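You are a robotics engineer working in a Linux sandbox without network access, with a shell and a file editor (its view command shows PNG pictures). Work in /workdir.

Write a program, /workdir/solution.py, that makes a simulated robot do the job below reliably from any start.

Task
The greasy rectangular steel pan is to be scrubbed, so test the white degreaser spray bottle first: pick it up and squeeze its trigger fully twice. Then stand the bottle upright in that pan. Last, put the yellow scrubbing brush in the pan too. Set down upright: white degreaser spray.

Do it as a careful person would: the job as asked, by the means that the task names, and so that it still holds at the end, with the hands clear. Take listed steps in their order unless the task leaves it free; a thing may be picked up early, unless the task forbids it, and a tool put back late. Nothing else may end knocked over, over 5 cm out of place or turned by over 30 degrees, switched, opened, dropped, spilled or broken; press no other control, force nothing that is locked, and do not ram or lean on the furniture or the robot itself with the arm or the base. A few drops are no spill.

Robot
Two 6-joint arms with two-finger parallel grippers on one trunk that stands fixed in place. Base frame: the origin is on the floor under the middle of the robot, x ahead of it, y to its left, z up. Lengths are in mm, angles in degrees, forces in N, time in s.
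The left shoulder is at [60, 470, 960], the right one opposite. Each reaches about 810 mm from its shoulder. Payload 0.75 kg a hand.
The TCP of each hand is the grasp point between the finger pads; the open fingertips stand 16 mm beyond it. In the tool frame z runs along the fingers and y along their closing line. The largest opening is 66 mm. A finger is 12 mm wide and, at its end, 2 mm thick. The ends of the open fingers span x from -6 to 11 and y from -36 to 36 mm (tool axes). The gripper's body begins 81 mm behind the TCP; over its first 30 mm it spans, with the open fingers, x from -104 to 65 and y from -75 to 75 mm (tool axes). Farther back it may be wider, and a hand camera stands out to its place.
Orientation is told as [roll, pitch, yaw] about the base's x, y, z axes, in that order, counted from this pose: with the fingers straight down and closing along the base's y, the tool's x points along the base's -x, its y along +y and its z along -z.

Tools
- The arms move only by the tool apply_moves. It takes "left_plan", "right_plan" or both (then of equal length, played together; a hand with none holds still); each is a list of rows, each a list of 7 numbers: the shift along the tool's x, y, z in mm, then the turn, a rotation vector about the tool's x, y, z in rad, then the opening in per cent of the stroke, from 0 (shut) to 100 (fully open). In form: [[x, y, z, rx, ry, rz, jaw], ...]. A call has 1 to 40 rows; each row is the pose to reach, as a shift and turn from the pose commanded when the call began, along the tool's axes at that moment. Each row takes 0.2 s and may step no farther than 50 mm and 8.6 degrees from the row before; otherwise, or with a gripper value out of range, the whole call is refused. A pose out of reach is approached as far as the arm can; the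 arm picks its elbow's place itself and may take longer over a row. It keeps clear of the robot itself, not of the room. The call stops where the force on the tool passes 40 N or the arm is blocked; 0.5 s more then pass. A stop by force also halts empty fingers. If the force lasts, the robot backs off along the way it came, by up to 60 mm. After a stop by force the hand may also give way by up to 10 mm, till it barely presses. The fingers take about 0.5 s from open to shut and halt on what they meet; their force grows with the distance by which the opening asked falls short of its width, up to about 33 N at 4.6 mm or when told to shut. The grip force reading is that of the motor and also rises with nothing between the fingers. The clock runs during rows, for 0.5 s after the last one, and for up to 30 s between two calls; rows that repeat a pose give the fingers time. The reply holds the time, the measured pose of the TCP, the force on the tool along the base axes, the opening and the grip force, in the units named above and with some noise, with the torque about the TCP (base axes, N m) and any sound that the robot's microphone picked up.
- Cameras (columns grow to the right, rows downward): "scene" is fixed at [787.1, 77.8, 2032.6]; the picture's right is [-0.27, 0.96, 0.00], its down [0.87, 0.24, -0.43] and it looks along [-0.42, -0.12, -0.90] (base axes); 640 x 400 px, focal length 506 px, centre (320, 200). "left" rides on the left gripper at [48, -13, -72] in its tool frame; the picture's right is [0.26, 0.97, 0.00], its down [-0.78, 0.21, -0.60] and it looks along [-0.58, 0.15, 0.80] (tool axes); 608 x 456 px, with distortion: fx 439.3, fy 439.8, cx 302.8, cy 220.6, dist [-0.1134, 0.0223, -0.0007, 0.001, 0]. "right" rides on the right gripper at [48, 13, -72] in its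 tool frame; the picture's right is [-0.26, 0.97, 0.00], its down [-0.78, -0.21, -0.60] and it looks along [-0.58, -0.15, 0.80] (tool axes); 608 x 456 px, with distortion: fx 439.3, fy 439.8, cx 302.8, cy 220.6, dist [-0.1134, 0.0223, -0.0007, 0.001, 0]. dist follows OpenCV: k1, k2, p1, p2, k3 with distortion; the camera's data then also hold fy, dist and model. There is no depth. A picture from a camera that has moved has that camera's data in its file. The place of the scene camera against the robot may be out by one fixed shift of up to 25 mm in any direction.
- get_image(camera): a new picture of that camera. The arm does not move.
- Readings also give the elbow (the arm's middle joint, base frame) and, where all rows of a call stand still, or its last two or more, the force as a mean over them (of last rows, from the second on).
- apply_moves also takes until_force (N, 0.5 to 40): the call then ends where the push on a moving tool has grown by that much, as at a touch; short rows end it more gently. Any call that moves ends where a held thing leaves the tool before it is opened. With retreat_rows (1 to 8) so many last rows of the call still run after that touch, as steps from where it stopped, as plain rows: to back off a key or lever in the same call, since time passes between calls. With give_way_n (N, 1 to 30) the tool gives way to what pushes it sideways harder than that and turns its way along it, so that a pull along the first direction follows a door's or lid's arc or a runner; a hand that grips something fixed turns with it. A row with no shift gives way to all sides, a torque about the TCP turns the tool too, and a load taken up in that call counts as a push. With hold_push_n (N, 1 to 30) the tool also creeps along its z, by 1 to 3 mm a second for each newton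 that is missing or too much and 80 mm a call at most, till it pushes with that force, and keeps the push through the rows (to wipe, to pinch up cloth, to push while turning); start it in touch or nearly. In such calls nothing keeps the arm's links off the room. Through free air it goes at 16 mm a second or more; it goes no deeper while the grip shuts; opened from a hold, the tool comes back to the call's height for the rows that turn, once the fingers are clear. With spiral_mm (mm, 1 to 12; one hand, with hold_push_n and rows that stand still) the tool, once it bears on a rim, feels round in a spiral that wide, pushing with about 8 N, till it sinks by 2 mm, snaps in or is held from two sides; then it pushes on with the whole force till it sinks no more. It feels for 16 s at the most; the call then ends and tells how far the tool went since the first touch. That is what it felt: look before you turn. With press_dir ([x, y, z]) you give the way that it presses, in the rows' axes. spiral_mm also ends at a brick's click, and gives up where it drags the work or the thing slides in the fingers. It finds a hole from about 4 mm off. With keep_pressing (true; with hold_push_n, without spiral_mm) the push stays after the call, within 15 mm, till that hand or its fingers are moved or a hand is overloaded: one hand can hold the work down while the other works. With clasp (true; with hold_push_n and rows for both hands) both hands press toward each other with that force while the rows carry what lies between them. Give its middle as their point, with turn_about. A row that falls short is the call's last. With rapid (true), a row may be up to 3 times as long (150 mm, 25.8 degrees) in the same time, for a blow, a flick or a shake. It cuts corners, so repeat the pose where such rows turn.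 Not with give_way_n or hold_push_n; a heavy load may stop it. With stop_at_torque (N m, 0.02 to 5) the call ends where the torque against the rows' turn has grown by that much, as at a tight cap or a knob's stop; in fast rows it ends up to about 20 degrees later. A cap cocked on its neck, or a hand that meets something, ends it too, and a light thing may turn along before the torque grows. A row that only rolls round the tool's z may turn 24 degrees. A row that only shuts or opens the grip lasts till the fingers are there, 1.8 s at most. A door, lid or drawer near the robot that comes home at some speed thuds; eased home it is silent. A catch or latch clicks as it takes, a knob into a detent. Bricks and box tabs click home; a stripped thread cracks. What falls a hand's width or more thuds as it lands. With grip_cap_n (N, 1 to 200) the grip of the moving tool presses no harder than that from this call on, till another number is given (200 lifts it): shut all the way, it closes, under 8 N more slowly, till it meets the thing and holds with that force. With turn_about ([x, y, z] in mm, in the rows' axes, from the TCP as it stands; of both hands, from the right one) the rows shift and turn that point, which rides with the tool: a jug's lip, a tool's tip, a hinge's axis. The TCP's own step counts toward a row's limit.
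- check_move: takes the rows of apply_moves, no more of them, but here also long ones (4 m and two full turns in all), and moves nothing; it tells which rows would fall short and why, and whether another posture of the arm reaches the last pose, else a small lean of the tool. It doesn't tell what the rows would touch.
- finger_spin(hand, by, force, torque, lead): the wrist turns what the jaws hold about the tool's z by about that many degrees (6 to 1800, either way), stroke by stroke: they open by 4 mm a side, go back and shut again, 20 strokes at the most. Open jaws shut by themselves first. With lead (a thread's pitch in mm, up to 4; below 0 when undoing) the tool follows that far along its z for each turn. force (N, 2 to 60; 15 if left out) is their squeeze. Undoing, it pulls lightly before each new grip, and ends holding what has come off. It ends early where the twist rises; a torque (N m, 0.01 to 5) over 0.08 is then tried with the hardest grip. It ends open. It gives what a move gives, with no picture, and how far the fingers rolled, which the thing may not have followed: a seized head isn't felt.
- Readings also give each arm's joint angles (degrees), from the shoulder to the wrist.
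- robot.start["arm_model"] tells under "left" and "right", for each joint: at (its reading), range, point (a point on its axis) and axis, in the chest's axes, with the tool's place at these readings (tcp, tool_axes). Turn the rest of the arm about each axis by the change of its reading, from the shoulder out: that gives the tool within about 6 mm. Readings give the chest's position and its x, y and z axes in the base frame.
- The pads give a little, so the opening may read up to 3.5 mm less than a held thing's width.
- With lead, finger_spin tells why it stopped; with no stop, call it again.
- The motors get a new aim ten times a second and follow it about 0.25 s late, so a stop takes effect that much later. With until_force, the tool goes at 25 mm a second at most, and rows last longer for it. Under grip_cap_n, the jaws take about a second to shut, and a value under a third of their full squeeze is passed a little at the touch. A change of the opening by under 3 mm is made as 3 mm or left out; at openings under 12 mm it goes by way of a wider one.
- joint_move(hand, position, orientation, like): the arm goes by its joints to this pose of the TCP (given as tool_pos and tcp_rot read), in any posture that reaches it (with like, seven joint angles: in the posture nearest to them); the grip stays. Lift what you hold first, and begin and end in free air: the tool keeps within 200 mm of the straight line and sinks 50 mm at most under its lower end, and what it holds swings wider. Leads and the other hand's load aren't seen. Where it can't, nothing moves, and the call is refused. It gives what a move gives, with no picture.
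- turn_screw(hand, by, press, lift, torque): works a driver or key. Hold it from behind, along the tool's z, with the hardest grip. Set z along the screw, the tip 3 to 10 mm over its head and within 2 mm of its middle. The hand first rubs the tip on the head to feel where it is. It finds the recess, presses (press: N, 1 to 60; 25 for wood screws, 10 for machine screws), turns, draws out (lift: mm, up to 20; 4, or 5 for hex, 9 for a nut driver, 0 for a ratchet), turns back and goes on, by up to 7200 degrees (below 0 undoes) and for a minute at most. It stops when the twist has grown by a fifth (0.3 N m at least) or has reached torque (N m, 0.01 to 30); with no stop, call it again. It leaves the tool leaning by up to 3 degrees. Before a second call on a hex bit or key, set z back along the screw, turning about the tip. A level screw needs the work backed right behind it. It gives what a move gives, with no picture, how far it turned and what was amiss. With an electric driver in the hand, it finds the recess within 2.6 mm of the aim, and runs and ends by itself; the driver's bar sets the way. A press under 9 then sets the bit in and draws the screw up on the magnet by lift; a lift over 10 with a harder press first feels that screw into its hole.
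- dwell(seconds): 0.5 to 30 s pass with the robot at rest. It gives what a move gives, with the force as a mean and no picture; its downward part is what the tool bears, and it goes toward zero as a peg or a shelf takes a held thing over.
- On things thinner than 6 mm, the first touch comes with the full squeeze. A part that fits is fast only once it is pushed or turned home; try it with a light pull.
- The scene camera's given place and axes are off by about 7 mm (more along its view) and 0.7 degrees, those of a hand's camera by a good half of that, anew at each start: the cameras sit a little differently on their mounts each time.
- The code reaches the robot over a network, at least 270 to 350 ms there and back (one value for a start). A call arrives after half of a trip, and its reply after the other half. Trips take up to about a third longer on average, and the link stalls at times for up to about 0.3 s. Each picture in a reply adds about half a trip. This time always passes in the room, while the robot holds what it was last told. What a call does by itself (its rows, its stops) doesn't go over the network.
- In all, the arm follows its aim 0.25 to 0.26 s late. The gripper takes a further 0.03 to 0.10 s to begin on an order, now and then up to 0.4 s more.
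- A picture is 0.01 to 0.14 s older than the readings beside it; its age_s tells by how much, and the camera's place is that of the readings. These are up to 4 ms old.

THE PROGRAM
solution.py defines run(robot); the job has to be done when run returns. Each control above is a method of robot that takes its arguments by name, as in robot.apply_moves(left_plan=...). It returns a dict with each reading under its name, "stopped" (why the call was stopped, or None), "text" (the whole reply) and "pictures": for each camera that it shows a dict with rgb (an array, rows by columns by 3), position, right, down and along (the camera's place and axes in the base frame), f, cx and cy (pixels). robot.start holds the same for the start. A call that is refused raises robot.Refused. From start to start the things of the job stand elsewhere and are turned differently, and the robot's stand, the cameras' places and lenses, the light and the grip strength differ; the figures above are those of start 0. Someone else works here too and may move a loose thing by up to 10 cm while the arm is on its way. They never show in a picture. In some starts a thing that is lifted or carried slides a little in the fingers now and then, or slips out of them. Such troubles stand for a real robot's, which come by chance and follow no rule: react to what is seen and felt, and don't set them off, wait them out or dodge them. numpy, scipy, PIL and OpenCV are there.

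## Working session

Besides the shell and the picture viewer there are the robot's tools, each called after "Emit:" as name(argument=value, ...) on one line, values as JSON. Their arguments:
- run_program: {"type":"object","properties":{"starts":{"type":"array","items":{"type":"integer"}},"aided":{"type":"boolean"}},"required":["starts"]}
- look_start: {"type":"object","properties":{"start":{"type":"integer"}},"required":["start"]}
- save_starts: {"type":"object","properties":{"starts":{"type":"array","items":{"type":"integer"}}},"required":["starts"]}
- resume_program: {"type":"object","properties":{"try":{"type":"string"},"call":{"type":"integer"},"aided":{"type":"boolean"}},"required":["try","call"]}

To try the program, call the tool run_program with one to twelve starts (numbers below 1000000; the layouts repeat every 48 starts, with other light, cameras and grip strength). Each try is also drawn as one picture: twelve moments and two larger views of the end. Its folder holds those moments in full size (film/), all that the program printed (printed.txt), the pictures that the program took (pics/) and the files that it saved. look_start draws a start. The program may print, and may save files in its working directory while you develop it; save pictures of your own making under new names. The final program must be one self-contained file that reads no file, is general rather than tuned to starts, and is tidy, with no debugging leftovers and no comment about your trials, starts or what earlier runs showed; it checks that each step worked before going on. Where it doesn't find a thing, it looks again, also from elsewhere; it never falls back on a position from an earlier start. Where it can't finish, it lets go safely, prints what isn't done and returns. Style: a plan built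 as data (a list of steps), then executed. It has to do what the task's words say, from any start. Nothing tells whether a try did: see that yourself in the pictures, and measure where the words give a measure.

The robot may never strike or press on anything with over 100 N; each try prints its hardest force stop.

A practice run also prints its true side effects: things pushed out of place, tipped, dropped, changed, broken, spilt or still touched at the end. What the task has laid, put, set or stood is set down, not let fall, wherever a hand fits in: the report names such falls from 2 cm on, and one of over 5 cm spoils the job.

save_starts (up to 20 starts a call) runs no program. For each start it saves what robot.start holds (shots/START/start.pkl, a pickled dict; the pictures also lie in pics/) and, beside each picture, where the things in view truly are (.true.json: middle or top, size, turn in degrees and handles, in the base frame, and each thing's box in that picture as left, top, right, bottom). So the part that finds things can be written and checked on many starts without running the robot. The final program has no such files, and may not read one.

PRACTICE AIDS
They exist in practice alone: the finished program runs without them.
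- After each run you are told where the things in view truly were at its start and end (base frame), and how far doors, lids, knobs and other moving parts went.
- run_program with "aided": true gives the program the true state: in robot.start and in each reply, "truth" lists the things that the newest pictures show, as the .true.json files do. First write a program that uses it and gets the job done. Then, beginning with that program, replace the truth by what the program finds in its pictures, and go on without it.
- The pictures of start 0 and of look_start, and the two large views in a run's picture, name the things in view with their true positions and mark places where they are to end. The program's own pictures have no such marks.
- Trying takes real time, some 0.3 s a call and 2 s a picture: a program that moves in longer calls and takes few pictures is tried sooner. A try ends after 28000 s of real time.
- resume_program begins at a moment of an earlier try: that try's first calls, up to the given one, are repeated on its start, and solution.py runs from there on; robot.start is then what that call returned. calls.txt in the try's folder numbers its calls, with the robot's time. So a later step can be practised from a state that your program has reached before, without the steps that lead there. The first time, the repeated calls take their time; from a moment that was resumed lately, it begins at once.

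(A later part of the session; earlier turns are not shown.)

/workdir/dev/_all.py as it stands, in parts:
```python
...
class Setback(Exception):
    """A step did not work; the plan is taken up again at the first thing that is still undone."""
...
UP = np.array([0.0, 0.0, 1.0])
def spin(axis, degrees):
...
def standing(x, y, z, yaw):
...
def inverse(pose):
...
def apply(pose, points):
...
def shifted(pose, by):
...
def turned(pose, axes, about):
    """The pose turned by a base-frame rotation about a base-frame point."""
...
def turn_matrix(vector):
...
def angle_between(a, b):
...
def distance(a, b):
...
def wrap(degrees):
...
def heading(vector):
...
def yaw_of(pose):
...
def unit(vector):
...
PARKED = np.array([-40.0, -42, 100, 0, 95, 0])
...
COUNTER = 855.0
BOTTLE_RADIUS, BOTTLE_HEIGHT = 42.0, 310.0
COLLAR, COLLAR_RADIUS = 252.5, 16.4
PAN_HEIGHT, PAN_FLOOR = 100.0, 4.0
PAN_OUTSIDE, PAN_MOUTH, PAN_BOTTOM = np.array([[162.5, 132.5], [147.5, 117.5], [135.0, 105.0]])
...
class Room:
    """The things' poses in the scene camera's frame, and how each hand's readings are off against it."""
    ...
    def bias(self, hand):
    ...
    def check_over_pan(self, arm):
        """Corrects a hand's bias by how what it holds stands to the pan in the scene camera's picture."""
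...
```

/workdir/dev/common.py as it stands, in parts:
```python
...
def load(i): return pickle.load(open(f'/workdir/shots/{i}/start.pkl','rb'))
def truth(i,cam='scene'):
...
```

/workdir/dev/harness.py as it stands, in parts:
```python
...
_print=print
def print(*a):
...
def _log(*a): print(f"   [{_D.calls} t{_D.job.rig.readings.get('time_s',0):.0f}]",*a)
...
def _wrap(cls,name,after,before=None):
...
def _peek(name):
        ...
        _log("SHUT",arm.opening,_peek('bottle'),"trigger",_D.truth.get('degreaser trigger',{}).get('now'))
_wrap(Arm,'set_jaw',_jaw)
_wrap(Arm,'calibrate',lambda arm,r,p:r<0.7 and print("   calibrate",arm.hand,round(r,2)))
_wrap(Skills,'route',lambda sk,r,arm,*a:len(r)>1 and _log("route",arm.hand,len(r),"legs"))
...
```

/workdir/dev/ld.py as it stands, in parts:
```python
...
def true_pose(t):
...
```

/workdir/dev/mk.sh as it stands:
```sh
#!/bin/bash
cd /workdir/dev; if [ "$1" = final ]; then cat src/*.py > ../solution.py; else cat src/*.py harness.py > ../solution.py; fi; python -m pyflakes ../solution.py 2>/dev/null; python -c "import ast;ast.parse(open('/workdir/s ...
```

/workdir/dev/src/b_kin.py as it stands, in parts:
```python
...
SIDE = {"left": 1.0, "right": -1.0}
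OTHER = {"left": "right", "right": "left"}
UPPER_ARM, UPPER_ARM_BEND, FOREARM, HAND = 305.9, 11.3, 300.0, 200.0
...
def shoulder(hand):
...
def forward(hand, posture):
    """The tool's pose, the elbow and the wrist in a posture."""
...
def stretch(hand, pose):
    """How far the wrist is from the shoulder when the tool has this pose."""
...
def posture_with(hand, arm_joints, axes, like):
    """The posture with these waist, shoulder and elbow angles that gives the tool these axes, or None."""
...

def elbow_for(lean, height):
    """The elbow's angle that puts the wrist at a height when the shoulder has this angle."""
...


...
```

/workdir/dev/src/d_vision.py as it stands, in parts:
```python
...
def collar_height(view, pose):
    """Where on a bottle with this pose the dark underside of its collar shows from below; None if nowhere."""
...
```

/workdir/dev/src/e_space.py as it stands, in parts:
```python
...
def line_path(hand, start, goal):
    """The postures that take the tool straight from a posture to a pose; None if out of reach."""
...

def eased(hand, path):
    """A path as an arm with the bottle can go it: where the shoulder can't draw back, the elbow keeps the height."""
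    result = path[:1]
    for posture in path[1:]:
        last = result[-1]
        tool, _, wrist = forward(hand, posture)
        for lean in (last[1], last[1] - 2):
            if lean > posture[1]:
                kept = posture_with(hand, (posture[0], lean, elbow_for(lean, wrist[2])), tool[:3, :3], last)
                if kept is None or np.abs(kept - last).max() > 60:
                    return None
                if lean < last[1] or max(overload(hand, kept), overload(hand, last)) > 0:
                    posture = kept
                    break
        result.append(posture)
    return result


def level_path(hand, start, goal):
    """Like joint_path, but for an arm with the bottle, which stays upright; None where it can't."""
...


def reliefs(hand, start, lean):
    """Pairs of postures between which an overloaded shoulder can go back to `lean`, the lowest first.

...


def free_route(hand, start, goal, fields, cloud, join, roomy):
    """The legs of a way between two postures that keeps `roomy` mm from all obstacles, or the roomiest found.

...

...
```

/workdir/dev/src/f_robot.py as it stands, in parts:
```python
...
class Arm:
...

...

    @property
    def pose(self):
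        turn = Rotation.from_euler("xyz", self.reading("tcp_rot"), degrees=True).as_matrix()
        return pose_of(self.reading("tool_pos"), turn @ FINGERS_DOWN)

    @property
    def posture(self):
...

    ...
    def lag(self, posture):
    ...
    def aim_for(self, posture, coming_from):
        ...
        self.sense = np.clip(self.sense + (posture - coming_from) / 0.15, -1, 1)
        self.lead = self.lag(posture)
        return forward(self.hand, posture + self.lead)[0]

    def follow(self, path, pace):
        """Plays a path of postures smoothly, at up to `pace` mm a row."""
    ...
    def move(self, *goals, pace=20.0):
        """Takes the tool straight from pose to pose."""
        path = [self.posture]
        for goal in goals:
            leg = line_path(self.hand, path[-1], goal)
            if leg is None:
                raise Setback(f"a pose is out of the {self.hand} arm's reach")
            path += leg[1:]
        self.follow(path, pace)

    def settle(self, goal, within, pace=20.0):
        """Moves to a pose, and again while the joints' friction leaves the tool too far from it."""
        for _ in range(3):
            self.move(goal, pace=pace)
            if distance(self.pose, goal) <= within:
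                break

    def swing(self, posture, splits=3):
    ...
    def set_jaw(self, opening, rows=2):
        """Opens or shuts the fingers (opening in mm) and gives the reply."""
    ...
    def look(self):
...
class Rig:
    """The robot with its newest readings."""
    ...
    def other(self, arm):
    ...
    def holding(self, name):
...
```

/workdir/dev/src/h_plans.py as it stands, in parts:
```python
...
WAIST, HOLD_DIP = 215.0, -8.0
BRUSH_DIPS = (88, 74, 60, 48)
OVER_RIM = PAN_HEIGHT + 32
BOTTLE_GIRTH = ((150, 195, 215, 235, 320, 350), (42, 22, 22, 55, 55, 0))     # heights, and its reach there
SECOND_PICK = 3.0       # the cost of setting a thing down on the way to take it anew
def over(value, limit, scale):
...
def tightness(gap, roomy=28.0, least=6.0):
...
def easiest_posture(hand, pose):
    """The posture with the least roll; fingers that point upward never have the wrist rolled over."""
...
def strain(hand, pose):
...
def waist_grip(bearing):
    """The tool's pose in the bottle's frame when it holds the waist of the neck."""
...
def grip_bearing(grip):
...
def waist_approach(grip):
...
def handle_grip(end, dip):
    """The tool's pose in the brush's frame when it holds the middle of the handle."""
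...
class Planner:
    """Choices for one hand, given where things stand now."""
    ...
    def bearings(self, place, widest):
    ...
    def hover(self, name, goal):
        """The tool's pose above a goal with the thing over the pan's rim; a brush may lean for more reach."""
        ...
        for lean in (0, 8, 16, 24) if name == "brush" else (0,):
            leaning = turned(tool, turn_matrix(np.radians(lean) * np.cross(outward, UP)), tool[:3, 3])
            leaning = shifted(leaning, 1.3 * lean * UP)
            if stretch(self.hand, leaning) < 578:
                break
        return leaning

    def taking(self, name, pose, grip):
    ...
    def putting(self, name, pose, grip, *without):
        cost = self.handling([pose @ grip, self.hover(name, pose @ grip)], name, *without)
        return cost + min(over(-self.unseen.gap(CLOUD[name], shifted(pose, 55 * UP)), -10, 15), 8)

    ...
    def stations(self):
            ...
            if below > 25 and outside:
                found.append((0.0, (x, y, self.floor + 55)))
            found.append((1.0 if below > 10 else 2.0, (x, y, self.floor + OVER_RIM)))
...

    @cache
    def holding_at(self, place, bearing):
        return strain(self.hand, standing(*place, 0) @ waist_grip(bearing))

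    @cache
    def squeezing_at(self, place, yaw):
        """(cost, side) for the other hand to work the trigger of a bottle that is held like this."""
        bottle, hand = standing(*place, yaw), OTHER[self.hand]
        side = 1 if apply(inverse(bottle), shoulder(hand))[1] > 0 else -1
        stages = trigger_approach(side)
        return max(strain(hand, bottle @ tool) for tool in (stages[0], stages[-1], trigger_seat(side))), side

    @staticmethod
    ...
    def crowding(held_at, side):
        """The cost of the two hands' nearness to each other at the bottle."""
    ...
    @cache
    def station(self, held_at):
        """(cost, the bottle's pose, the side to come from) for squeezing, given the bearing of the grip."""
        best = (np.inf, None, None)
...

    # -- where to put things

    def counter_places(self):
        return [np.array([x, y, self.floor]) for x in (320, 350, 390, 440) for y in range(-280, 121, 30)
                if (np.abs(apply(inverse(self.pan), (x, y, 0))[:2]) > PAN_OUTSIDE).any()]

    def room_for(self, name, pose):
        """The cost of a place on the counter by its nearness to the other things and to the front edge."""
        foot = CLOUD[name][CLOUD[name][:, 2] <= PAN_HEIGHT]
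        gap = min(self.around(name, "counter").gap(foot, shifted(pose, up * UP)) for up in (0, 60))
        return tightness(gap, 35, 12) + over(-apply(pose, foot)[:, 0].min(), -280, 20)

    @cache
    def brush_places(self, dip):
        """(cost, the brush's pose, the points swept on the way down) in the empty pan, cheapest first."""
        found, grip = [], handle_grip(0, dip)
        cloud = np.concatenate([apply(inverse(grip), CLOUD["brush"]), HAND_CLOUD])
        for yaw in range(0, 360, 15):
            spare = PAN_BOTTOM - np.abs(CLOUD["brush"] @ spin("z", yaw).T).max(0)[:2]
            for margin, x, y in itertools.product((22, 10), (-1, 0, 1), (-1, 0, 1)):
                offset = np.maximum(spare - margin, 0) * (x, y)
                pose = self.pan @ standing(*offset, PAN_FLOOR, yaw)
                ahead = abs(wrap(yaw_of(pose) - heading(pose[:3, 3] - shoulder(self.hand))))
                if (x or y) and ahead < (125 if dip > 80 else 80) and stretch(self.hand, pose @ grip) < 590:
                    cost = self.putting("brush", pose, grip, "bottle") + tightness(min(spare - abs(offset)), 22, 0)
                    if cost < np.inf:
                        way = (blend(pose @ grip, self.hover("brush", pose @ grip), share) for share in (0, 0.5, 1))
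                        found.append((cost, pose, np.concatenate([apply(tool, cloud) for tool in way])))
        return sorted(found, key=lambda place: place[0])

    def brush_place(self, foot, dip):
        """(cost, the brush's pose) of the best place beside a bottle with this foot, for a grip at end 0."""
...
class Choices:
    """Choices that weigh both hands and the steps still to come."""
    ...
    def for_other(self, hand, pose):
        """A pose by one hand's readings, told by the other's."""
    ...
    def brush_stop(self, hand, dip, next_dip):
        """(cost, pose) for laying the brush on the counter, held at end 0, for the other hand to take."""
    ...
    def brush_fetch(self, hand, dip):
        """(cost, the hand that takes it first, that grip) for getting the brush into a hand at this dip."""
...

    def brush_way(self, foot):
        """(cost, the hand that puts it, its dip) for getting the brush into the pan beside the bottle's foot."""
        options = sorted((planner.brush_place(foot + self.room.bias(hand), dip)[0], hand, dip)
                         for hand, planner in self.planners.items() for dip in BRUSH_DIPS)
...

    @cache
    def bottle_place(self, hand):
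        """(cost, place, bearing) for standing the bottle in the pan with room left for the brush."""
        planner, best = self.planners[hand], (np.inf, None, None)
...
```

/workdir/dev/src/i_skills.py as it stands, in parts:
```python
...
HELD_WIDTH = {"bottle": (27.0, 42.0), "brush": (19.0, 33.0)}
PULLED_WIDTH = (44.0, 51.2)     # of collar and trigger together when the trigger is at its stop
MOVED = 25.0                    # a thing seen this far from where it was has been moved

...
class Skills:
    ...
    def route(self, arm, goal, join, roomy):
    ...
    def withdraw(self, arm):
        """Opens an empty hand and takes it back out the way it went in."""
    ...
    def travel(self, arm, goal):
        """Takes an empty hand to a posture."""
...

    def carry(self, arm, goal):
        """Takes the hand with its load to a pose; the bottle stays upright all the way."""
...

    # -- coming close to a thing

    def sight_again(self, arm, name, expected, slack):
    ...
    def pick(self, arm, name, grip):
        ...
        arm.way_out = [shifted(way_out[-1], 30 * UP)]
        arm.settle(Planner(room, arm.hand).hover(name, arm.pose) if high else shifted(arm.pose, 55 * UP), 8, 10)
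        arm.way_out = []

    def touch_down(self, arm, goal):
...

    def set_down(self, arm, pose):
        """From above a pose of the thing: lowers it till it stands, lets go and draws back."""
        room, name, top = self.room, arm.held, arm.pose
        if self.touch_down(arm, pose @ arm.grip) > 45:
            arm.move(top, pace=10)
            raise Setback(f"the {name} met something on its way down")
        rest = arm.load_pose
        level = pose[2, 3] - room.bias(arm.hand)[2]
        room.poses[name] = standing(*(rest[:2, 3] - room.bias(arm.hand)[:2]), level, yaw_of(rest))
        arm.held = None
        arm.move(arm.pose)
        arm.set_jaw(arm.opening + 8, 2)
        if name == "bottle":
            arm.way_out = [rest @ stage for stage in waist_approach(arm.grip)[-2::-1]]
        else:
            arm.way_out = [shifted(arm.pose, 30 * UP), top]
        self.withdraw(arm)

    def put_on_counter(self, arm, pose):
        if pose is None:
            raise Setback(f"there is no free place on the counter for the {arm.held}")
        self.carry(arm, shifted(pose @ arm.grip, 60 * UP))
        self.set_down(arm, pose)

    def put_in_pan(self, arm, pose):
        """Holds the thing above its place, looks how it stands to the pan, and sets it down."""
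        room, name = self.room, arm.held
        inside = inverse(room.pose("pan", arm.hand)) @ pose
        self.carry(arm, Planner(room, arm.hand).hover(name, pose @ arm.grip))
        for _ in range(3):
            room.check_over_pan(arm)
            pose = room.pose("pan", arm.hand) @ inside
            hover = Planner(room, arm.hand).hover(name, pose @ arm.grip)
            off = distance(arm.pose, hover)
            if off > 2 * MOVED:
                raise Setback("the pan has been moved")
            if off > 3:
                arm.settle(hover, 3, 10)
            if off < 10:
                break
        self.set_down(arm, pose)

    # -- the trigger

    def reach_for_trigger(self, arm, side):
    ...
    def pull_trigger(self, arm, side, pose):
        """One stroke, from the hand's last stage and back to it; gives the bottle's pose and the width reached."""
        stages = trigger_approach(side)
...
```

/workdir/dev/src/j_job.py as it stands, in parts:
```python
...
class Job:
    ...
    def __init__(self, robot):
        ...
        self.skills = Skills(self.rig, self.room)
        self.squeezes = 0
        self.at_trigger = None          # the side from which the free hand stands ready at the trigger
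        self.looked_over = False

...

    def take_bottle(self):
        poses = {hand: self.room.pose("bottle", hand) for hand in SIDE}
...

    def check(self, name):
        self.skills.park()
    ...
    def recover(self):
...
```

```bash
cd /workdir/dev; python - <<'E'
import re
def sub(f,a,b,n=1):
    s=open(f).read(); assert a in s,(f,a); open(f,'w').write(s.replace(a,b) if n==0 else s.replace(a,b,n))
def cut(f,a,b,new):
    s=open(f).read(); i=s.index(a); j=s.index(b,i) if b else len(s); open(f,'w').write(s[:i]+new+s[j:])
cut('src/b_kin.py','def elbow_for(',None,'''def leaning(hand, posture, lean):
    """The posture with another shoulder angle but the tool's height and axes kept, or None."""
    tool, _, wrist = forward(hand, posture)
    drop = shoulder(hand)[2] + UPPER_ARM * np.cos(np.radians(lean + UPPER_ARM_BEND)) - wrist[2]
    elbow = np.degrees(np.arcsin(np.clip(drop / FOREARM, -1, 1))) + 90 - lean
    return posture_with(hand, (posture[0], lean, elbow), tool[:3, :3], posture) if elbow > 25 else None


# The bottle is near the payload: far out, the shoulder can hold it and lean forward, but not draw it back.
LADEN_MASSES = np.array([0.85, 0.93, 0.98])     # at the elbow, the wrist and the tool, kg
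MOST_MOMENT = 1.13                              # kg m


def overload(hand, posture):
    """By how much the weight of an arm with the bottle is beyond what its shoulder can draw back."""
    tool, elbow, wrist = forward(hand, posture)
    outward = spin("z", -SIDE[hand] * posture[0])[:, 0]
    return LADEN_MASSES @ (np.array([elbow, wrist, tool[:3, 3]]) - shoulder(hand)) @ outward / 1000 - MOST_MOMENT


def farthest_lean(hand, posture):
    """The largest shoulder angle from which an arm with the bottle can come to this posture."""
    lean = posture[1]
    while (outer := leaning(hand, posture, lean + 2)) is not None and overload(hand, outer) < -0.01:
        lean += 2
    return lean + 0.5


''')
cut('src/e_space.py','def eased(','def level_path','''def eased(hand, path):
    """A path as an arm with the bottle can go it: where the shoulder can't draw back, the elbow keeps the height."""
    result = path[:1]
    for posture in path[1:]:
        steps = [leaning(hand, posture, lean) for lean in np.arange(result[-1][1], posture[1], -2)]
        if any(step is None for step in steps):
            return None
        if steps and overload(hand, steps[0]) > 0:
            result.append(steps[0])
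        else:
            result += (steps if len(steps) > 1 else []) + [posture]
    return result if np.abs(np.diff(result, axis=0)).max() < 60 else None


''')
cut('src/e_space.py','def reliefs(','def free_route','')
sub('src/f_robot.py','''        self.lead = self.lag(posture)
        return''','''        if self.held == "bottle" and posture[1] < coming_from[1] + 1e-3 and overload(self.hand, posture) > 0:
            self.sense[1] = 0
        self.lead = self.lag(posture)
        return''')
sub('src/f_robot.py','''            leg = line_path(self.hand, path[-1], goal)
            if leg is None:''','''            leg = line_path(self.hand, path[-1], goal)
            if leg and self.held == "bottle":
                leg = eased(self.hand, leg)
            if leg is None:''')
sub('src/f_robot.py','''        for _ in range(3):
            self.move(goal, pace=pace)
            if distance(self.pose, goal) <= within:
                break
''','''        for _ in range(3):
            if distance(self.move(goal, pace=pace), self.pose) <= within:
                break
''')
sub('src/f_robot.py','''        """Takes the tool straight from pose to pose."""''','''        """Takes the tool straight from pose to pose; gives the pose where it is to come to rest."""''')
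sub('src/f_robot.py','''            path += leg[1:]
        self.follow(path, pace)
''','''            path += leg[1:]
        self.follow(path, pace)
        return forward(self.hand, path[-1])[0]
''')

# planner
cut('src/h_plans.py','    @cache\n    def holding_at','    @cache\n    def squeezing_at','''    @cache
    def holding_at(self, place, bearing):
        """(cost, the shoulder's angle, the largest one to come from) for holding the bottle at a station."""
        tool = standing(*place, 0) @ waist_grip(bearing)
        cost = strain(self.hand, tool)
        if cost == np.inf:
            return cost, 0, 0
        posture = easiest_posture(self.hand, tool)
        return cost, int(np.ceil(posture[1])), farthest_lean(self.hand, posture)

''')
cut('src/h_plans.py','    @cache\n    def station(','    # -- where to put things','')
sub('src/h_plans.py','''    def counter_places(self):
        return [np.array([x, y, self.floor]) for x in (320, 350, 390, 440) for y in range(-280, 121, 30)
                if (np.abs(apply(inverse(self.pan), (x, y, 0))[:2]) > PAN_OUTSIDE).any()]
''','''    def counter_places(self):
        return [np.array([x, y, self.floor]) for x in (320, 350, 390, 440, 490) for y in range(-280, 121, 30)
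                if (np.abs(apply(inverse(self.pan), (x, y, 0))[:2]) > PAN_OUTSIDE).any()]

    def comes_from(self, lean, tool):
        """Whether the arm with the bottle gets to a pose from where its shoulder has this angle."""
        posture = easiest_posture(self.hand, tool)
        return posture is not None and (lean <= posture[1] or lean <= farthest_lean(self.hand, posture))

    def short_of(self, hover):
        """A pose a little nearer the shoulder, from which all corrections lead outward."""
        return shifted(hover, -12 * unit((hover[:3, 3] - shoulder(self.hand)) * (1, 1, 0)))

    @cached_property
    def bottle_places(self):
        """(cost, place, bearing, the largest shoulder angle to come from) in the empty pan, cheapest first."""
        found = []
        for margin, x, y in itertools.product((24, 12), (-1, -0.5, 0, 0.5, 1), (-1, 0, 1)):
            place = apply(self.pan, (*(PAN_BOTTOM - BOTTLE_RADIUS - margin) * (x, y), PAN_FLOOR))
            for bearing in self.bearings(place, 80)[::2] if abs(x) == 1 or y else ():
                pose, grip = standing(*place, 0), waist_grip(bearing)
                cost = self.putting("bottle", pose, grip) + tightness(margin, 24, 0)
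                if cost < np.inf:
                    posture = easiest_posture(self.hand, self.short_of(self.hover("bottle", pose @ grip)))
                    if posture is not None:
                        found.append((cost, tuple(place), bearing, farthest_lean(self.hand, posture)))
        return sorted(found)
''')
sub('src/h_plans.py','''    def brush_way(self, foot):
        """(cost, the hand that puts it, its dip) for getting the brush into the pan beside the bottle's foot."""
        options = sorted((planner.brush_place(foot + self.room.bias(hand), dip)[0], hand, dip)''','''    @cache
    def brush_way(self, x, y):
        """(cost, the hand that puts it, its dip) for getting the brush into the pan beside the bottle's foot."""
        foot = np.array([x, y, COUNTER + PAN_FLOOR])
        options = sorted((planner.brush_place(foot + self.room.bias(hand), dip)[0], hand, dip)''')
cut('src/h_plans.py','    @cache\n    def bottle_place(self, hand)',None,'''    # `lean` is the shoulder's angle of the arm that has the bottle, rounded up.

    @cache
    def bottle_place(self, hand, lean=-90):
        """(cost, place, bearing) for standing the bottle in the pan with room left for the brush."""
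        best = (np.inf, None, None)
        for cost, place, bearing, farthest in self.planners[hand].bottle_places:
            if cost < best[0] and lean <= farthest:
                cost += min(self.brush_way(*np.round(place - self.room.bias(hand))[:2])[0], 30)
                best = min(best, (cost, place, bearing), key=lambda b: b[0])
        return best

    @cached_property
    def least_place(self):
        return min(self.bottle_place(hand)[0] for hand in SIDE)

    @cache
    def station(self, hand, held_at, lean):
        """(cost with the steps after it, the bottle's pose, the side to come from) for squeezing."""
        planner, best = self.planners[hand], (np.inf, None, None)
        for least, place in planner.stations:
            for bearing in planner.bearings(place, 80):
                cost, next_lean, farthest = planner.holding_at(place, bearing)
                if least + cost + self.least_place < best[0] and lean <= farthest:
                    yaw = wrap(bearing - held_at)
                    squeezing, side = planner.squeezing_at(place, yaw)
                    cost += least + squeezing + planner.crowding(held_at, side)
                    if cost + self.least_place < best[0]:
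                        cost += self.bottle_use(hand, held_at, next_lean, False, True)
                        best = min(best, (cost, standing(*place, yaw), side), key=lambda b: b[0])
        return best

    def bottle_use(self, hand, held_at, lean, squeeze, or_anew=False):
        """The cost of what is still to be done with the bottle in this grip, or else about that of a new grip."""
        cost = self.station(hand, held_at, lean)[0] if squeeze else self.bottle_place(hand, lean)[0]
        return min(cost, 2 * SECOND_PICK + self.least_place + over(lean, 25, 12)) if or_anew else cost

    def bottle_grip(self, poses, squeeze):
        """(cost, hand, grip) for taking the bottle, given its pose by each hand's readings."""
        options = []
        for hand, pose in poses.items():
            for bearing in self.planners[hand].bearings(pose[:3, 3], 60):
                grip = waist_grip(grip_bearing(waist_grip(bearing - yaw_of(pose))))
                options.append((self.planners[hand].taking("bottle", pose, grip), hand, grip))
        best = (np.inf, None, None)
        for cost, hand, grip in sorted(options, key=lambda option: option[0]):
            if cost + self.least_place < best[0]:
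                lean = int(np.ceil(easiest_posture(hand, poses[hand] @ grip)[1] + 2))
                cost += self.bottle_use(hand, grip_bearing(grip), lean, squeeze, True)
                best = min(best, (cost, hand, grip), key=lambda b: b[0])
        return best

    def bottle_stop(self, hand, grip, lean, squeeze):
        """(cost, pose) for standing the held bottle on the counter so that it is best taken anew."""
        planner, options = self.planners[hand], []
        for place in planner.counter_places()[::2]:
            room = planner.room_for("bottle", standing(*place, 0))
            for bearing in planner.bearings(place, 80)[::2] if room < np.inf else ():
                pose = standing(*place, bearing - heading(grip[:3, 2]))
                if planner.comes_from(lean, shifted(pose @ grip, LIFT * UP)):
                    options.append((room + planner.putting("bottle", pose, grip), pose))
        best = (np.inf, None)
        for cost, pose in sorted(options, key=lambda option: option[0])[:60]:
            if cost + SECOND_PICK + self.least_place + 1 < best[0]:
                cost += SECOND_PICK + self.bottle_grip({hand: pose, OTHER[hand]: self.for_other(hand, pose)}, squeeze)[0]
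                best = min(best, (cost, pose), key=lambda b: b[0])
        return best

''')
sub('src/h_plans.py','OVER_RIM = PAN_HEIGHT + 32','LIFT, OVER_RIM = 60.0, PAN_HEIGHT + 36')
sub('src/h_plans.py','self.floor + 55)))','self.floor + LIFT)))')
sub('src/h_plans.py','shifted(pose, 55 * UP)), -10, 15), 8)','shifted(pose, LIFT * UP)), -10, 15), 8)')
sub('src/h_plans.py','for up in (0, 60))','for up in (0, LIFT))')
sub('src/h_plans.py','''            leaning = turned(tool, turn_matrix(np.radians(lean) * np.cross(outward, UP)), tool[:3, 3])
            leaning = shifted(leaning, 1.3 * lean * UP)
            if stretch(self.hand, leaning) < 578:
                break
        return leaning''','''            above = turned(tool, turn_matrix(np.radians(lean) * np.cross(outward, UP)), tool[:3, 3])
            above = shifted(above, 1.3 * lean * UP)
            if stretch(self.hand, above) < 578:
                break
        return above''')
E
cat > t_plan.py <<'E'
from ld import *
import time,sys
np.set_printoptions(suppress=True,precision=1,linewidth=200)
class FakeRobot:
    def __init__(s,i): s.start=load(i)
def make(i):
    rig=Rig(FakeRobot(i)); room=Room(rig); T=truth(i)
    for n,k in(('pan','steam pan'),('bottle','white degreaser spray'),('brush','scrubbing brush')): room.poses[n]=true_pose(T[k])
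    return room
def story(room):
    C=Choices(room); P=room.poses['bottle']; out=[]; sq=True; tot=None
    for k in range(4):
        c,h,g=C.bottle_grip({h:P for h in SIDE},sq); tot=tot or c
        if h is None: return out+['NO GRIP']
        q=easiest_posture(h,P@g); lean=int(np.ceil(q[1])); gb=grip_bearing(g); out.append(f"{h[0]}pick {lean}{'!' if overload(h,q)>0 else ''}")
        while True:
            use=C.bottle_use(h,gb,lean,sq)
            if use>C.bottle_use(h,gb,lean,sq,True):
                c2,P2=C.bottle_stop(h,g,lean,sq)
                if c2<use: P=P2; out.append(f"STOP {P[:2,3]}"); break
                if use==np.inf: return out+['STUCK']
            if sq:
                _,sp,side=C.station(h,gb,lean); q=easiest_posture(h,sp@g); lean=int(np.ceil(q[1])); sq=False
                out.append(f"st {lean}{'!' if overload(h,q)>0 else ''} b{q[4]:.0f} z{sp[2,3]-855:.0f}")
            else:
                bc,place,bear=C.bottle_place(h,lean); w=C.brush_way(*np.round(place)[:2]); f=C.brush_fetch(w[1],w[2])
                q=easiest_posture(h,C.planners[h].hover('bottle',standing(*place,0)@waist_grip(bear)))
                return [f"{tot:.1f}"]+out+[f"put {q[1]:.0f} b{q[4]:.0f} c{bc-w[0]:.1f} brush {w[0]-f[0]:.1f} {w[1][0]}{w[2]} fetch {f[1][0]} {f[0]:.1f}"]
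    return out+['LOOP']
if __name__=='__main__':
  for i in eval(sys.argv[1]):
    room=make(i); t0=time.time(); print(i,*story(room),f"{time.time()-t0:.0f}s",sep=' | ',flush=True)
E
(python t_plan.py "range(0,24)" > /tmp/a.txt &  sleep 1; python t_plan.py "range(24,48)" > /tmp/b.txt; wait); cat /tmp/a.txt /tmp/b.txt
```

```text
0 | 13.3 | rpick 16 | st 21! b-47 z136 | put 40 b-26 c3.2 brush 2.5 r74 fetch r 5.8 | 3s
1 | 9.2 | rpick 21 | st 11 b-71 z60 | put 18 b-16 c1.6 brush 2.4 l48 fetch r 4.1 | 3s
2 | 9.0 | lpick 27! | st 12 b-86 z60 | put -13 b-38 c1.6 brush 1.1 l74 fetch r 3.5 | 6s
3 | 8.4 | rpick 0 | st 14 b-44 z136 | put 25 b-13 c1.7 brush 2.3 r74 fetch r 0.0 | 4s
4 | 9.7 | rpick 14 | st 11 b-62 z60 | put 35 b-24 c1.0 brush 5.6 r60 fetch r 0.0 | 4s
5 | 12.9 | rpick 36! | STOP [490.  80.] | lpick 19 | st 12 b-56 z60 | put -8 b-24 c1.6 brush 2.4 l48 fetch l 1.7 | 5s
6 | 5.3 | rpick 13 | st 22! b-55 z136 | put 26 b-14 c0.1 brush 2.2 r74 fetch r 0.5 | 2s
7 | 8.0 | rpick 24! | st 24! b-30 z136 | put 27 b-27 c1.7 brush 2.4 l48 fetch l 0.5 | 3s
8 | rpick 17 | STOP [ 490. -100.] | rpick 19 | STOP [ 490. -100.] | rpick 19 | STOP [ 490. -100.] | rpick 19 | STOP [ 490. -100.] | LOOP | 10s
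9 | 9.5 | rpick 22 | st 22! b-21 z136 | put 28 b-12 c1.8 brush 2.4 l48 fetch l 0.6 | 3s
10 | 9.8 | rpick 27! | st 12 b-86 z60 | put 27 b-13 c1.7 brush 2.8 l48 fetch r 3.9 | 4s
11 | 14.1 | rpick 24! | st 28! b-21 z136 | put 32 b-49 c2.2 brush 3.8 l60 fetch r 5.4 | 5s
12 | 11.3 | rpick 19 | STOP [ 490. -130.] | rpick 17 | st -8 b-64 z60 | put 40 b-3 c3.3 brush 6.7 r60 fetch r 0.0 | 8s
13 | 12.4 | rpick 14 | STOP [ 320. -100.] | lpick 27! | st 30! b-54 z60 | put 34 b-78 c1.3 brush 5.5 r60 fetch r 0.1 | 6s
14 | 6.1 | rpick 15 | st 21! b-47 z136 | put 28 b-12 c1.8 brush 1.9 r74 fetch r 0.0 | 4s
15 | 14.4 | rpick 30! | STOP [320.  20.] | rpick 17 | st 11 b-71 z60 | put 20 b-16 c1.6 brush 2.8 l48 fetch r 4.1 | 5s
16 | 8.2 | rpick 22 | st 22! b-21 z136 | put 28 b-11 c1.9 brush 2.6 r74 fetch r 0.0 | 3s
17 | 11.7 | rpick 20 | STOP [ 490. -100.] | rpick 22 | st 27! b-50 z136 | put 42 b-20 c2.1 brush 4.8 r60 fetch r 0.7 | 6s
18 | 12.2 | rpick 18 | st 4 b-60 z60 | put 43 b-3 c4.7 brush 7.5 r60 fetch r 0.0 | 8s
19 | 14.9 | rpick 22 | STOP [ 490. -100.] | rpick 19 | st -3 b-57 z60 | put 39 b-3 c4.7 brush 2.4 l48 fetch r 5.0 | 6s
20 | 9.0 | rpick 23 | st 26! b-58 z136 | put 30 b-10 c2.2 brush 5.3 r60 fetch r 0.0 | 3s
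21 | 12.1 | rpick 21 | STOP [320. -40.] | lpick 18 | st 12 b-61 z136 | put 3 b-23 c0.0 brush 6.0 r60 fetch r 0.0 | 5s
22 | 4.7 | rpick 11 | st 4 b-38 z136 | put 20 b-16 c1.6 brush 0.8 r88 fetch r 0.0 | 3s
23 | 15.0 | rpick 12 | STOP [490. -40.] | rpick 23 | STOP [490. -40.] | rpick 23 | STOP [ 320. -100.] | lpick 26! | st 28! b-38 z60 | put 26 b-85 c1.3 brush 8.0 r60 fetch r 0.2 | 10s
24 | 9.7 | rpick 22 | st 25! b-66 z136 | put 30 b-11 c2.1 brush 2.4 l48 fetch l 1.1 | 3s
25 | 8.5 | rpick 13 | st -12 b-53 z60 | put 41 b-21 c2.0 brush 4.4 r60 fetch r 0.0 | 4s
26 | 10.5 | rpick 16 | STOP [ 490. -190.] | rpick 20 | st 25! b-66 z136 | put 30 b-9 c2.3 brush 2.5 r74 fetch r 0.0 | 5s
27 | 11.2 | rpick 16 | st 22! b-20 z136 | put 41 b-23 c2.0 brush 5.3 r60 fetch r 0.1 | 4s
28 | 11.4 | rpick 32! | st 32! b-91 z136 | put 35 b-28 c2.5 brush 1.0 l74 fetch r 4.1 | 4s
29 | 10.2 | rpick 19 | st 12 b-61 z136 | put 37 b-22 c1.2 brush 6.4 r60 fetch r 0.0 | 3s
30 | 10.2 | rpick 26! | st 28! b-21 z136 | put 43 b-24 c2.2 brush 5.2 r60 fetch r 0.0 | 3s
31 | 7.9 | rpick 14 | st 9 b-70 z60 | put 39 b-21 c1.6 brush 4.9 r60 fetch r 0.0 | 4s
32 | 15.1 | rpick 36! | STOP [490. -70.] | rpick 21 | STOP [320. -40.] | lpick 22 | st 23! b-37 z60 | put 27 b-12 c1.7 brush 2.3 l48 fetch r 3.9 | 7s
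33 | 8.5 | rpick 24! | st 18 b-73 z60 | put 26 b-13 c1.7 brush 1.5 l74 fetch r 4.4 | 4s
34 | 8.9 | rpick 27! | st 22 b-89 z60 | put 26 b-26 c1.7 brush 1.1 l74 fetch r 4.3 | 5s
35 | 11.1 | rpick 28! | STOP [ 490. -220.] | rpick 16 | st 19 b-55 z136 | put 37 b-27 c2.8 brush 4.8 r60 fetch r 0.1 | 4s
36 | 15.3 | rpick 35! | st 37! b-45 z136 | put 42 b-74 c3.9 brush 5.0 l60 fetch r 8.6 | 3s
37 | 14.2 | rpick 10 | STOP [ 320. -100.] | lpick 27! | st 28! b-38 z60 | put 14 b-88 c3.0 brush 2.4 l48 fetch r 4.1 | 7s
38 | 9.4 | rpick 26! | st 17 b-80 z60 | put 26 b-14 c1.6 brush 2.7 l48 fetch r 3.9 | 3s
39 | 7.6 | rpick 14 | st 20! b-27 z136 | put 35 b-24 c1.0 brush 1.9 r74 fetch r 0.0 | 3s
40 | 4.5 | rpick 17 | st 12 b-61 z136 | put 36 b-27 c1.0 brush 1.8 r74 fetch r 0.0 | 4s
41 | 6.3 | lpick 26! | st 29! b-26 z60 | put 7 b-93 c3.3 brush 1.0 l74 fetch l 0.6 | 4s
42 | 10.7 | rpick 3 | STOP [ 490. -250.] | rpick 13 | st 14 b-44 z136 | put 20 b-16 c0.0 brush 2.3 r74 fetch r 0.0 | 4s
43 | 9.8 | rpick 27! | st 33! b-69 z136 | put 39 b-3 c3.3 brush 4.1 r60 fetch r 0.0 | 3s
44 | 14.6 | rpick 31! | st 18 b-94 z60 | put 21 b-15 c1.6 brush 4.7 l60 fetch r 4.6 | 3s
45 | 13.5 | rpick 30! | STOP [ 320. -160.] | lpick 36! | st 38! b-49 z60 | put 41 b-74 c3.8 brush 2.4 l48 fetch l 3.2 | 4s
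46 | 6.7 | rpick 11 | st -3 b-57 z60 | put 28 b-13 c0.2 brush 5.1 r60 fetch r 0.0 | 4s
47 | 7.6 | rpick 16 | st 26! b-58 z136 | put 36 b-24 c2.6 brush 2.9 r74 fetch r 0.0 | 4s
```

```bash
cd /workdir/dev; python - <<'E'
def sub(f,a,b,n=1):
    s=open(f).read(); assert a in s,(f,a); open(f,'w').write(s.replace(a,b) if n==0 else s.replace(a,b,n))
def cut(f,a,b,new):
    s=open(f).read(); i=s.index(a); j=s.index(b,i) if b else len(s); open(f,'w').write(s[:i]+new+s[j:])
f='src/h_plans.py'
sub(f,"cost += self.bottle_use(hand, held_at, next_lean, False, True)","cost += min(self.bottle_place(hand, next_lean)[0], self.cost_anew(next_lean))")
cut(f,"    def bottle_use(","        options = []",'''    def bottle_use(self, hand, held_at, lean, squeeze):
        """The cost of what is still to be done with the bottle in this grip."""
        return self.station(hand, held_at, lean)[0] if squeeze else self.bottle_place(hand, lean)[0]

    def cost_anew(self, lean):
        """About what is still to be done with the bottle costs if it is first set down and taken anew."""
        return 2.5 * SECOND_PICK + self.least_place + over(lean, 25, 12)

    def bottle_grip(self, poses, squeeze, reluctance=0.0):
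        """(cost, hand, grip) for taking the bottle, given its pose by each hand's readings."""
''')
sub(f,"cost += self.bottle_use(hand, grip_bearing(grip), lean, squeeze, True)","cost += min(self.bottle_use(hand, grip_bearing(grip), lean, squeeze), self.cost_anew(lean) + reluctance)")
sub(f,"                cost += SECOND_PICK + self.bottle_grip({hand: pose, OTHER[hand]: self.for_other(hand, pose)}, squeeze)[0]","                poses = {hand: pose, OTHER[hand]: self.for_other(hand, pose)}\n                cost += SECOND_PICK + self.bottle_grip(poses, squeeze, 10)[0]")
sub('t_plan.py',"if use>C.bottle_use(h,gb,lean,sq,True):","if use>C.cost_anew(lean):")
sub('t_plan.py',"c,h,g=C.bottle_grip({h:P for h in SIDE},sq);","c,h,g=C.bottle_grip({h:P for h in SIDE},sq,10*(k>0));")
E
(python t_plan.py "range(0,24)" > /tmp/a.txt &  sleep 1; python t_plan.py "range(24,48)" > /tmp/b.txt; wait); cat /tmp/a.txt /tmp/b.txt | grep -E "STOP|LOOP|STUCK|NO"
```

```text
5 | 14.4 | rpick 36! | STOP [490.  80.] | lpick 19 | st 12 b-56 z60 | put -8 b-24 c1.6 brush 2.4 l48 fetch l 1.7 | 5s
13 | 13.9 | rpick 14 | STOP [ 320. -100.] | lpick 27! | st 30! b-54 z60 | put 34 b-78 c1.3 brush 5.5 r60 fetch r 0.1 | 5s
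17 | 13.2 | rpick 20 | STOP [ 490. -100.] | rpick 22 | st 27! b-50 z136 | put 42 b-20 c2.1 brush 4.8 r60 fetch r 0.7 | 6s
21 | 13.6 | rpick 21 | STOP [320. -40.] | lpick 18 | st 12 b-61 z136 | put 3 b-23 c0.0 brush 6.0 r60 fetch r 0.0 | 5s
26 | 12.0 | rpick 16 | STOP [ 490. -190.] | rpick 20 | st 25! b-66 z136 | put 30 b-9 c2.3 brush 2.5 r74 fetch r 0.0 | 5s
32 | 16.6 | rpick 36! | STOP [490. -70.] | rpick 21 | STOP [320. -40.] | lpick 22 | st 23! b-37 z60 | put 27 b-12 c1.7 brush 2.3 l48 fetch r 3.9 | 7s
35 | 12.6 | rpick 28! | STOP [ 490. -220.] | rpick 16 | st 19 b-55 z136 | put 37 b-27 c2.8 brush 4.8 r60 fetch r 0.1 | 4s
37 | 15.7 | rpick 10 | STOP [ 320. -100.] | lpick 27! | st 28! b-38 z60 | put 14 b-88 c3.0 brush 2.4 l48 fetch r 4.1 | 7s
42 | 12.2 | rpick 3 | STOP [ 490. -250.] | rpick 13 | st 14 b-44 z136 | put 20 b-16 c0.0 brush 2.3 r74 fetch r 0.0 | 4s
45 | 15.0 | rpick 30! | STOP [ 320. -160.] | lpick 36! | st 38! b-49 z60 | put 41 b-74 c3.8 brush 2.4 l48 fetch l 3.2 | 4s
```

```bash
cd /workdir/dev; python - <<'E'
def sub(f,a,b,n=1):
    s=open(f).read(); assert a in s,(f,a); open(f,'w').write(s.replace(a,b) if n==0 else s.replace(a,b,n))
def cut(f,a,b,new):
    s=open(f).read(); i=s.index(a); j=s.index(b,i) if b else len(s); open(f,'w').write(s[:i]+new+s[j:])
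sub('src/f_robot.py','''    @property
    def opening(self):''','''    @property
    def lean(self):
        return int(np.ceil(self.posture[1]))

    @property
    def opening(self):''')
f='src/i_skills.py'
cut(f,'    def carry(self','    # -- coming close','''    def measure_slide(self, arm):
        """Looks how far the bottle has slid down in the fingers since the last look, and notes it."""
        height = collar_height(arm.look(), arm.load_pose) if arm.held == "bottle" else None
        if height is None or abs(COLLAR - height) < 5:
            return 0.0
        arm.grip = shifted(arm.grip, (COLLAR - height) * UP)
        return COLLAR - height

    def keep_height(self, arm):
        """Lifts the bottle by as much as it has slid."""
        slide = self.measure_slide(arm)
        if slide > 0:
            arm.move(shifted(arm.pose, slide * UP), pace=10)

    def carry(self, arm, pose):
        """Takes a hand's load to a pose; the bottle stays upright all the way."""
        goal = pose @ arm.grip
        posture = easiest_posture(arm.hand, goal)
        if posture is None:
            raise Setback(f"a pose is out of the {arm.hand} arm's reach")
        for leg in self.route(arm, posture, level_path if arm.held == "bottle" else joint_path, 32):
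            arm.follow(leg, 18)
        arm.settle(goal, 4, 12)
        self.keep_height(arm)

''')
sub(f,'''        arm.settle(Planner(room, arm.hand).hover(name, arm.pose) if high else shifted(arm.pose, 55 * UP), 8, 10)
        arm.way_out = []
''','''        arm.settle(Planner(room, arm.hand).hover(name, arm.pose) if high else shifted(arm.pose, LIFT * UP), 8, 10)
        self.keep_height(arm)
        arm.way_out = []
''')
cut(f,'    def set_down(self','    # -- the trigger','''    def set_down(self, arm, pose):
        """From above a pose of the thing: lowers it till it stands, lets go and draws back."""
        room, name, top = self.room, arm.held, arm.pose
        early = self.touch_down(arm, pose @ arm.grip)
        if early > 45:
            arm.move(top, pace=10)
            raise Setback(f"the {name} met something on its way down")
        rest = arm.load_pose
        level = pose[2, 3] - room.bias(arm.hand)[2]
        room.poses[name] = standing(*(rest[:2, 3] - room.bias(arm.hand)[:2]), level, yaw_of(rest))
        arm.held = None
        arm.move(arm.pose)
        arm.set_jaw(HELD_WIDTH[name][1], 2)
        if name == "bottle":
            slide = arm.grip[2, 3] + early - WAIST
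            if slide > MOST_SLIDE:
                arm.move(shifted(arm.pose, -slide * UP), pace=8)
            arm.way_out = waist_approach(arm.pose)[-2::-1]
        else:
            arm.way_out = [shifted(arm.pose, 30 * UP), top]
        self.withdraw(arm)

    def put_on_counter(self, arm, pose):
        if pose is None:
            raise Setback(f"there is no free place on the counter for the {arm.held}")
        self.carry(arm, shifted(pose, LIFT * UP))
        if np.hypot(*(arm.load_pose - pose)[:2, 3]) > 2 * MOVED:
            raise Setback(f"the {arm.held} did not get to its place on the counter")
        self.set_down(arm, pose)

    def put_in_pan(self, arm, pose):
        """Holds the thing above its place, looks how it stands to the pan, and sets it down."""
        room, name = self.room, arm.held
        inside = inverse(room.pose("pan", arm.hand)) @ pose
        planner = Planner(room, arm.hand)
        hover = planner.hover(name, pose @ arm.grip)
        self.carry(arm, (planner.short_of(hover) if name == "bottle" else hover) @ inverse(arm.grip))
        for _ in range(3):
            room.check_over_pan(arm)
            pose = room.pose("pan", arm.hand) @ inside
            hover = Planner(room, arm.hand).hover(name, pose @ arm.grip)
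            off = distance(arm.pose, hover)
            if off > 2 * MOVED:
                raise Setback("the pan is not where it was")
            if off > 3:
                arm.settle(hover, 3, 10)
            if off < 10:
                break
        if distance(arm.pose, hover) > 16:
            raise Setback(f"the {name} did not get over its place in the pan")
        self.keep_height(arm)
        self.set_down(arm, pose)

''')
sub(f,"MOVED = 25.0 ","MOST_SLIDE = 10.0               # a bottle that has slid farther leaves no room for the other hand\nMOVED = 25.0 ")
sub(f,'''        """One stroke, from the hand's last stage and back to it; gives the bottle's pose and the width reached."""''','''        """One stroke, from the hand's last stage and back to it; gives the width reached."""''')

f='src/h_plans.py'
sub(f,'''    @cache
    def brush_way(self, x, y):''','''    def brush_use(self, hand, dip, foot):
        """(cost, pose, whether in the pan) of where to lay a brush that is held at end 0: in the pan, or on the way."""
        cost, pose = self.planners[hand].brush_place(foot + self.room.bias(hand), dip)
        best = (cost, pose, True)
        for next_dip in BRUSH_DIPS:
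            cost = SECOND_PICK + self.planners[OTHER[hand]].brush_place(foot + self.room.bias(OTHER[hand]), next_dip)[0]
            if cost < best[0]:
                stop_cost, pose = self.brush_stop(hand, dip, next_dip)
                best = min(best, (cost + stop_cost, pose, False), key=lambda b: b[0])
        return best

    @cache
    def brush_way(self, x, y):''')

f='src/j_job.py'
cut(f,'    def take_bottle(self)','    def check(self','''    def take(self, hand, name, grip):
        if hand is None:
            raise Setback(f"no hand can reach the {name}")
        self.skills.travel(self.rig.arms[OTHER[hand]], PARKED)
        self.skills.pick(self.rig.arms[hand], name, grip)

    def take_bottle(self):
        poses = {hand: self.room.pose("bottle", hand) for hand in SIDE}
        _, hand, grip = Choices(self.room).bottle_grip(poses, self.squeezes < 2, 10 if self.bottle_taken else 0)
        self.take(hand, "bottle", grip)
        self.bottle_taken = True

    def regrips_bottle(self, choices, arm):
        """Stands the bottle on the counter, to be taken anew, if this grip is bad for what is to come."""
        squeeze = self.squeezes < 2
        slid = squeeze and arm.grip[2, 3] > WAIST + MOST_SLIDE
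        cost = np.inf if slid else choices.bottle_use(arm.hand, grip_bearing(arm.grip), arm.lean, squeeze)
        if cost < choices.cost_anew(arm.lean):
            return False
        anew, pose = choices.bottle_stop(arm.hand, arm.grip, arm.lean, squeeze)
        if cost < anew:
            return False
        self.skills.put_on_counter(arm, pose)
        return True

    def check_grip(self, holder):
        self.skills.measure_slide(holder)
        if holder.grip[2, 3] > WAIST + MOST_SLIDE:
            raise Setback("the bottle has slid in the fingers")

    def present_trigger(self):
        holder, choices = self.rig.holding("bottle"), Choices(self.room)
        if self.regrips_bottle(choices, holder):
            return
        _, station, side = choices.station(holder.hand, grip_bearing(holder.grip), holder.lean)
        self.skills.carry(holder, station)
        self.check_grip(holder)
        self.skills.reach_for_trigger(self.rig.other(holder), side)
        self.at_trigger = side

    def squeeze(self):
        holder = self.rig.holding("bottle")
        arm = self.rig.other(holder)
        self.check_grip(holder)
        pose = self.skills.sight_again(arm, "bottle", self.room.pose("bottle", arm.hand), 10)
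        width = self.skills.pull_trigger(arm, self.at_trigger, pose)
        if not PULLED_WIDTH[0] < width < PULLED_WIDTH[1]:
            raise Setback("the trigger did not go all the way")
        self.squeezes += 1

    def stand_bottle(self):
        self.recover()
        arm, choices = self.rig.holding("bottle"), Choices(self.room)
        self.skills.keep_height(arm)
        if self.regrips_bottle(choices, arm):
            return
        _, place, bearing = choices.bottle_place(arm.hand, arm.lean)
        self.skills.put_in_pan(arm, standing(*place, bearing - heading(arm.grip[:3, 2])))
        self.check("bottle")

    def take_brush(self):
        choices = Choices(self.room)
        _, hand, dip = choices.brush_way(*self.room.poses["bottle"][:2, 3])
        if hand is None:
            raise Setback("no hand can bring the brush into the pan")
        _, first, grip = choices.brush_fetch(hand, dip)
        self.take(first, "brush", grip)

    def lay_brush(self):
        arm = self.rig.holding("brush")
        end, dip = min(itertools.product((0, 180), BRUSH_DIPS), key=lambda g: angle_between(handle_grip(*g), arm.grip))
        _, pose, in_pan = Choices(self.room).brush_use(arm.hand, dip, self.room.poses["bottle"][:3, 3])
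        if pose is None:
            raise Setback("there is no room for the brush in the pan")
        pose = pose @ handle_grip(0, dip) @ inverse(handle_grip(end, dip))
        (self.skills.put_in_pan if in_pan else self.skills.put_on_counter)(arm, pose)

''')
sub(f,"        self.squeezes = 0\n","        self.squeezes = 0\n        self.bottle_taken = False\n")
sub('harness.py',"_wrap(Arm,'set_jaw',_jaw)","_wrap(Arm,'set_jaw',_jaw)\n_wrap(Skills,'measure_slide',lambda sk,r,arm:r and (_log('SLIDE',r,'open',arm.opening,_peek('bottle')),_print('slide',r)))")
E
grep -n "def short_of" -A3 src/h_plans.py; ./mk.sh
```

```text
179:    def short_of(self, hover):
180-        """A pose a little nearer the shoulder, from which all corrections lead outward."""
181-        return shifted(hover, -12 * unit((hover[:3, 3] - shoulder(self.hand)) * (1, 1, 0)))
182-
```

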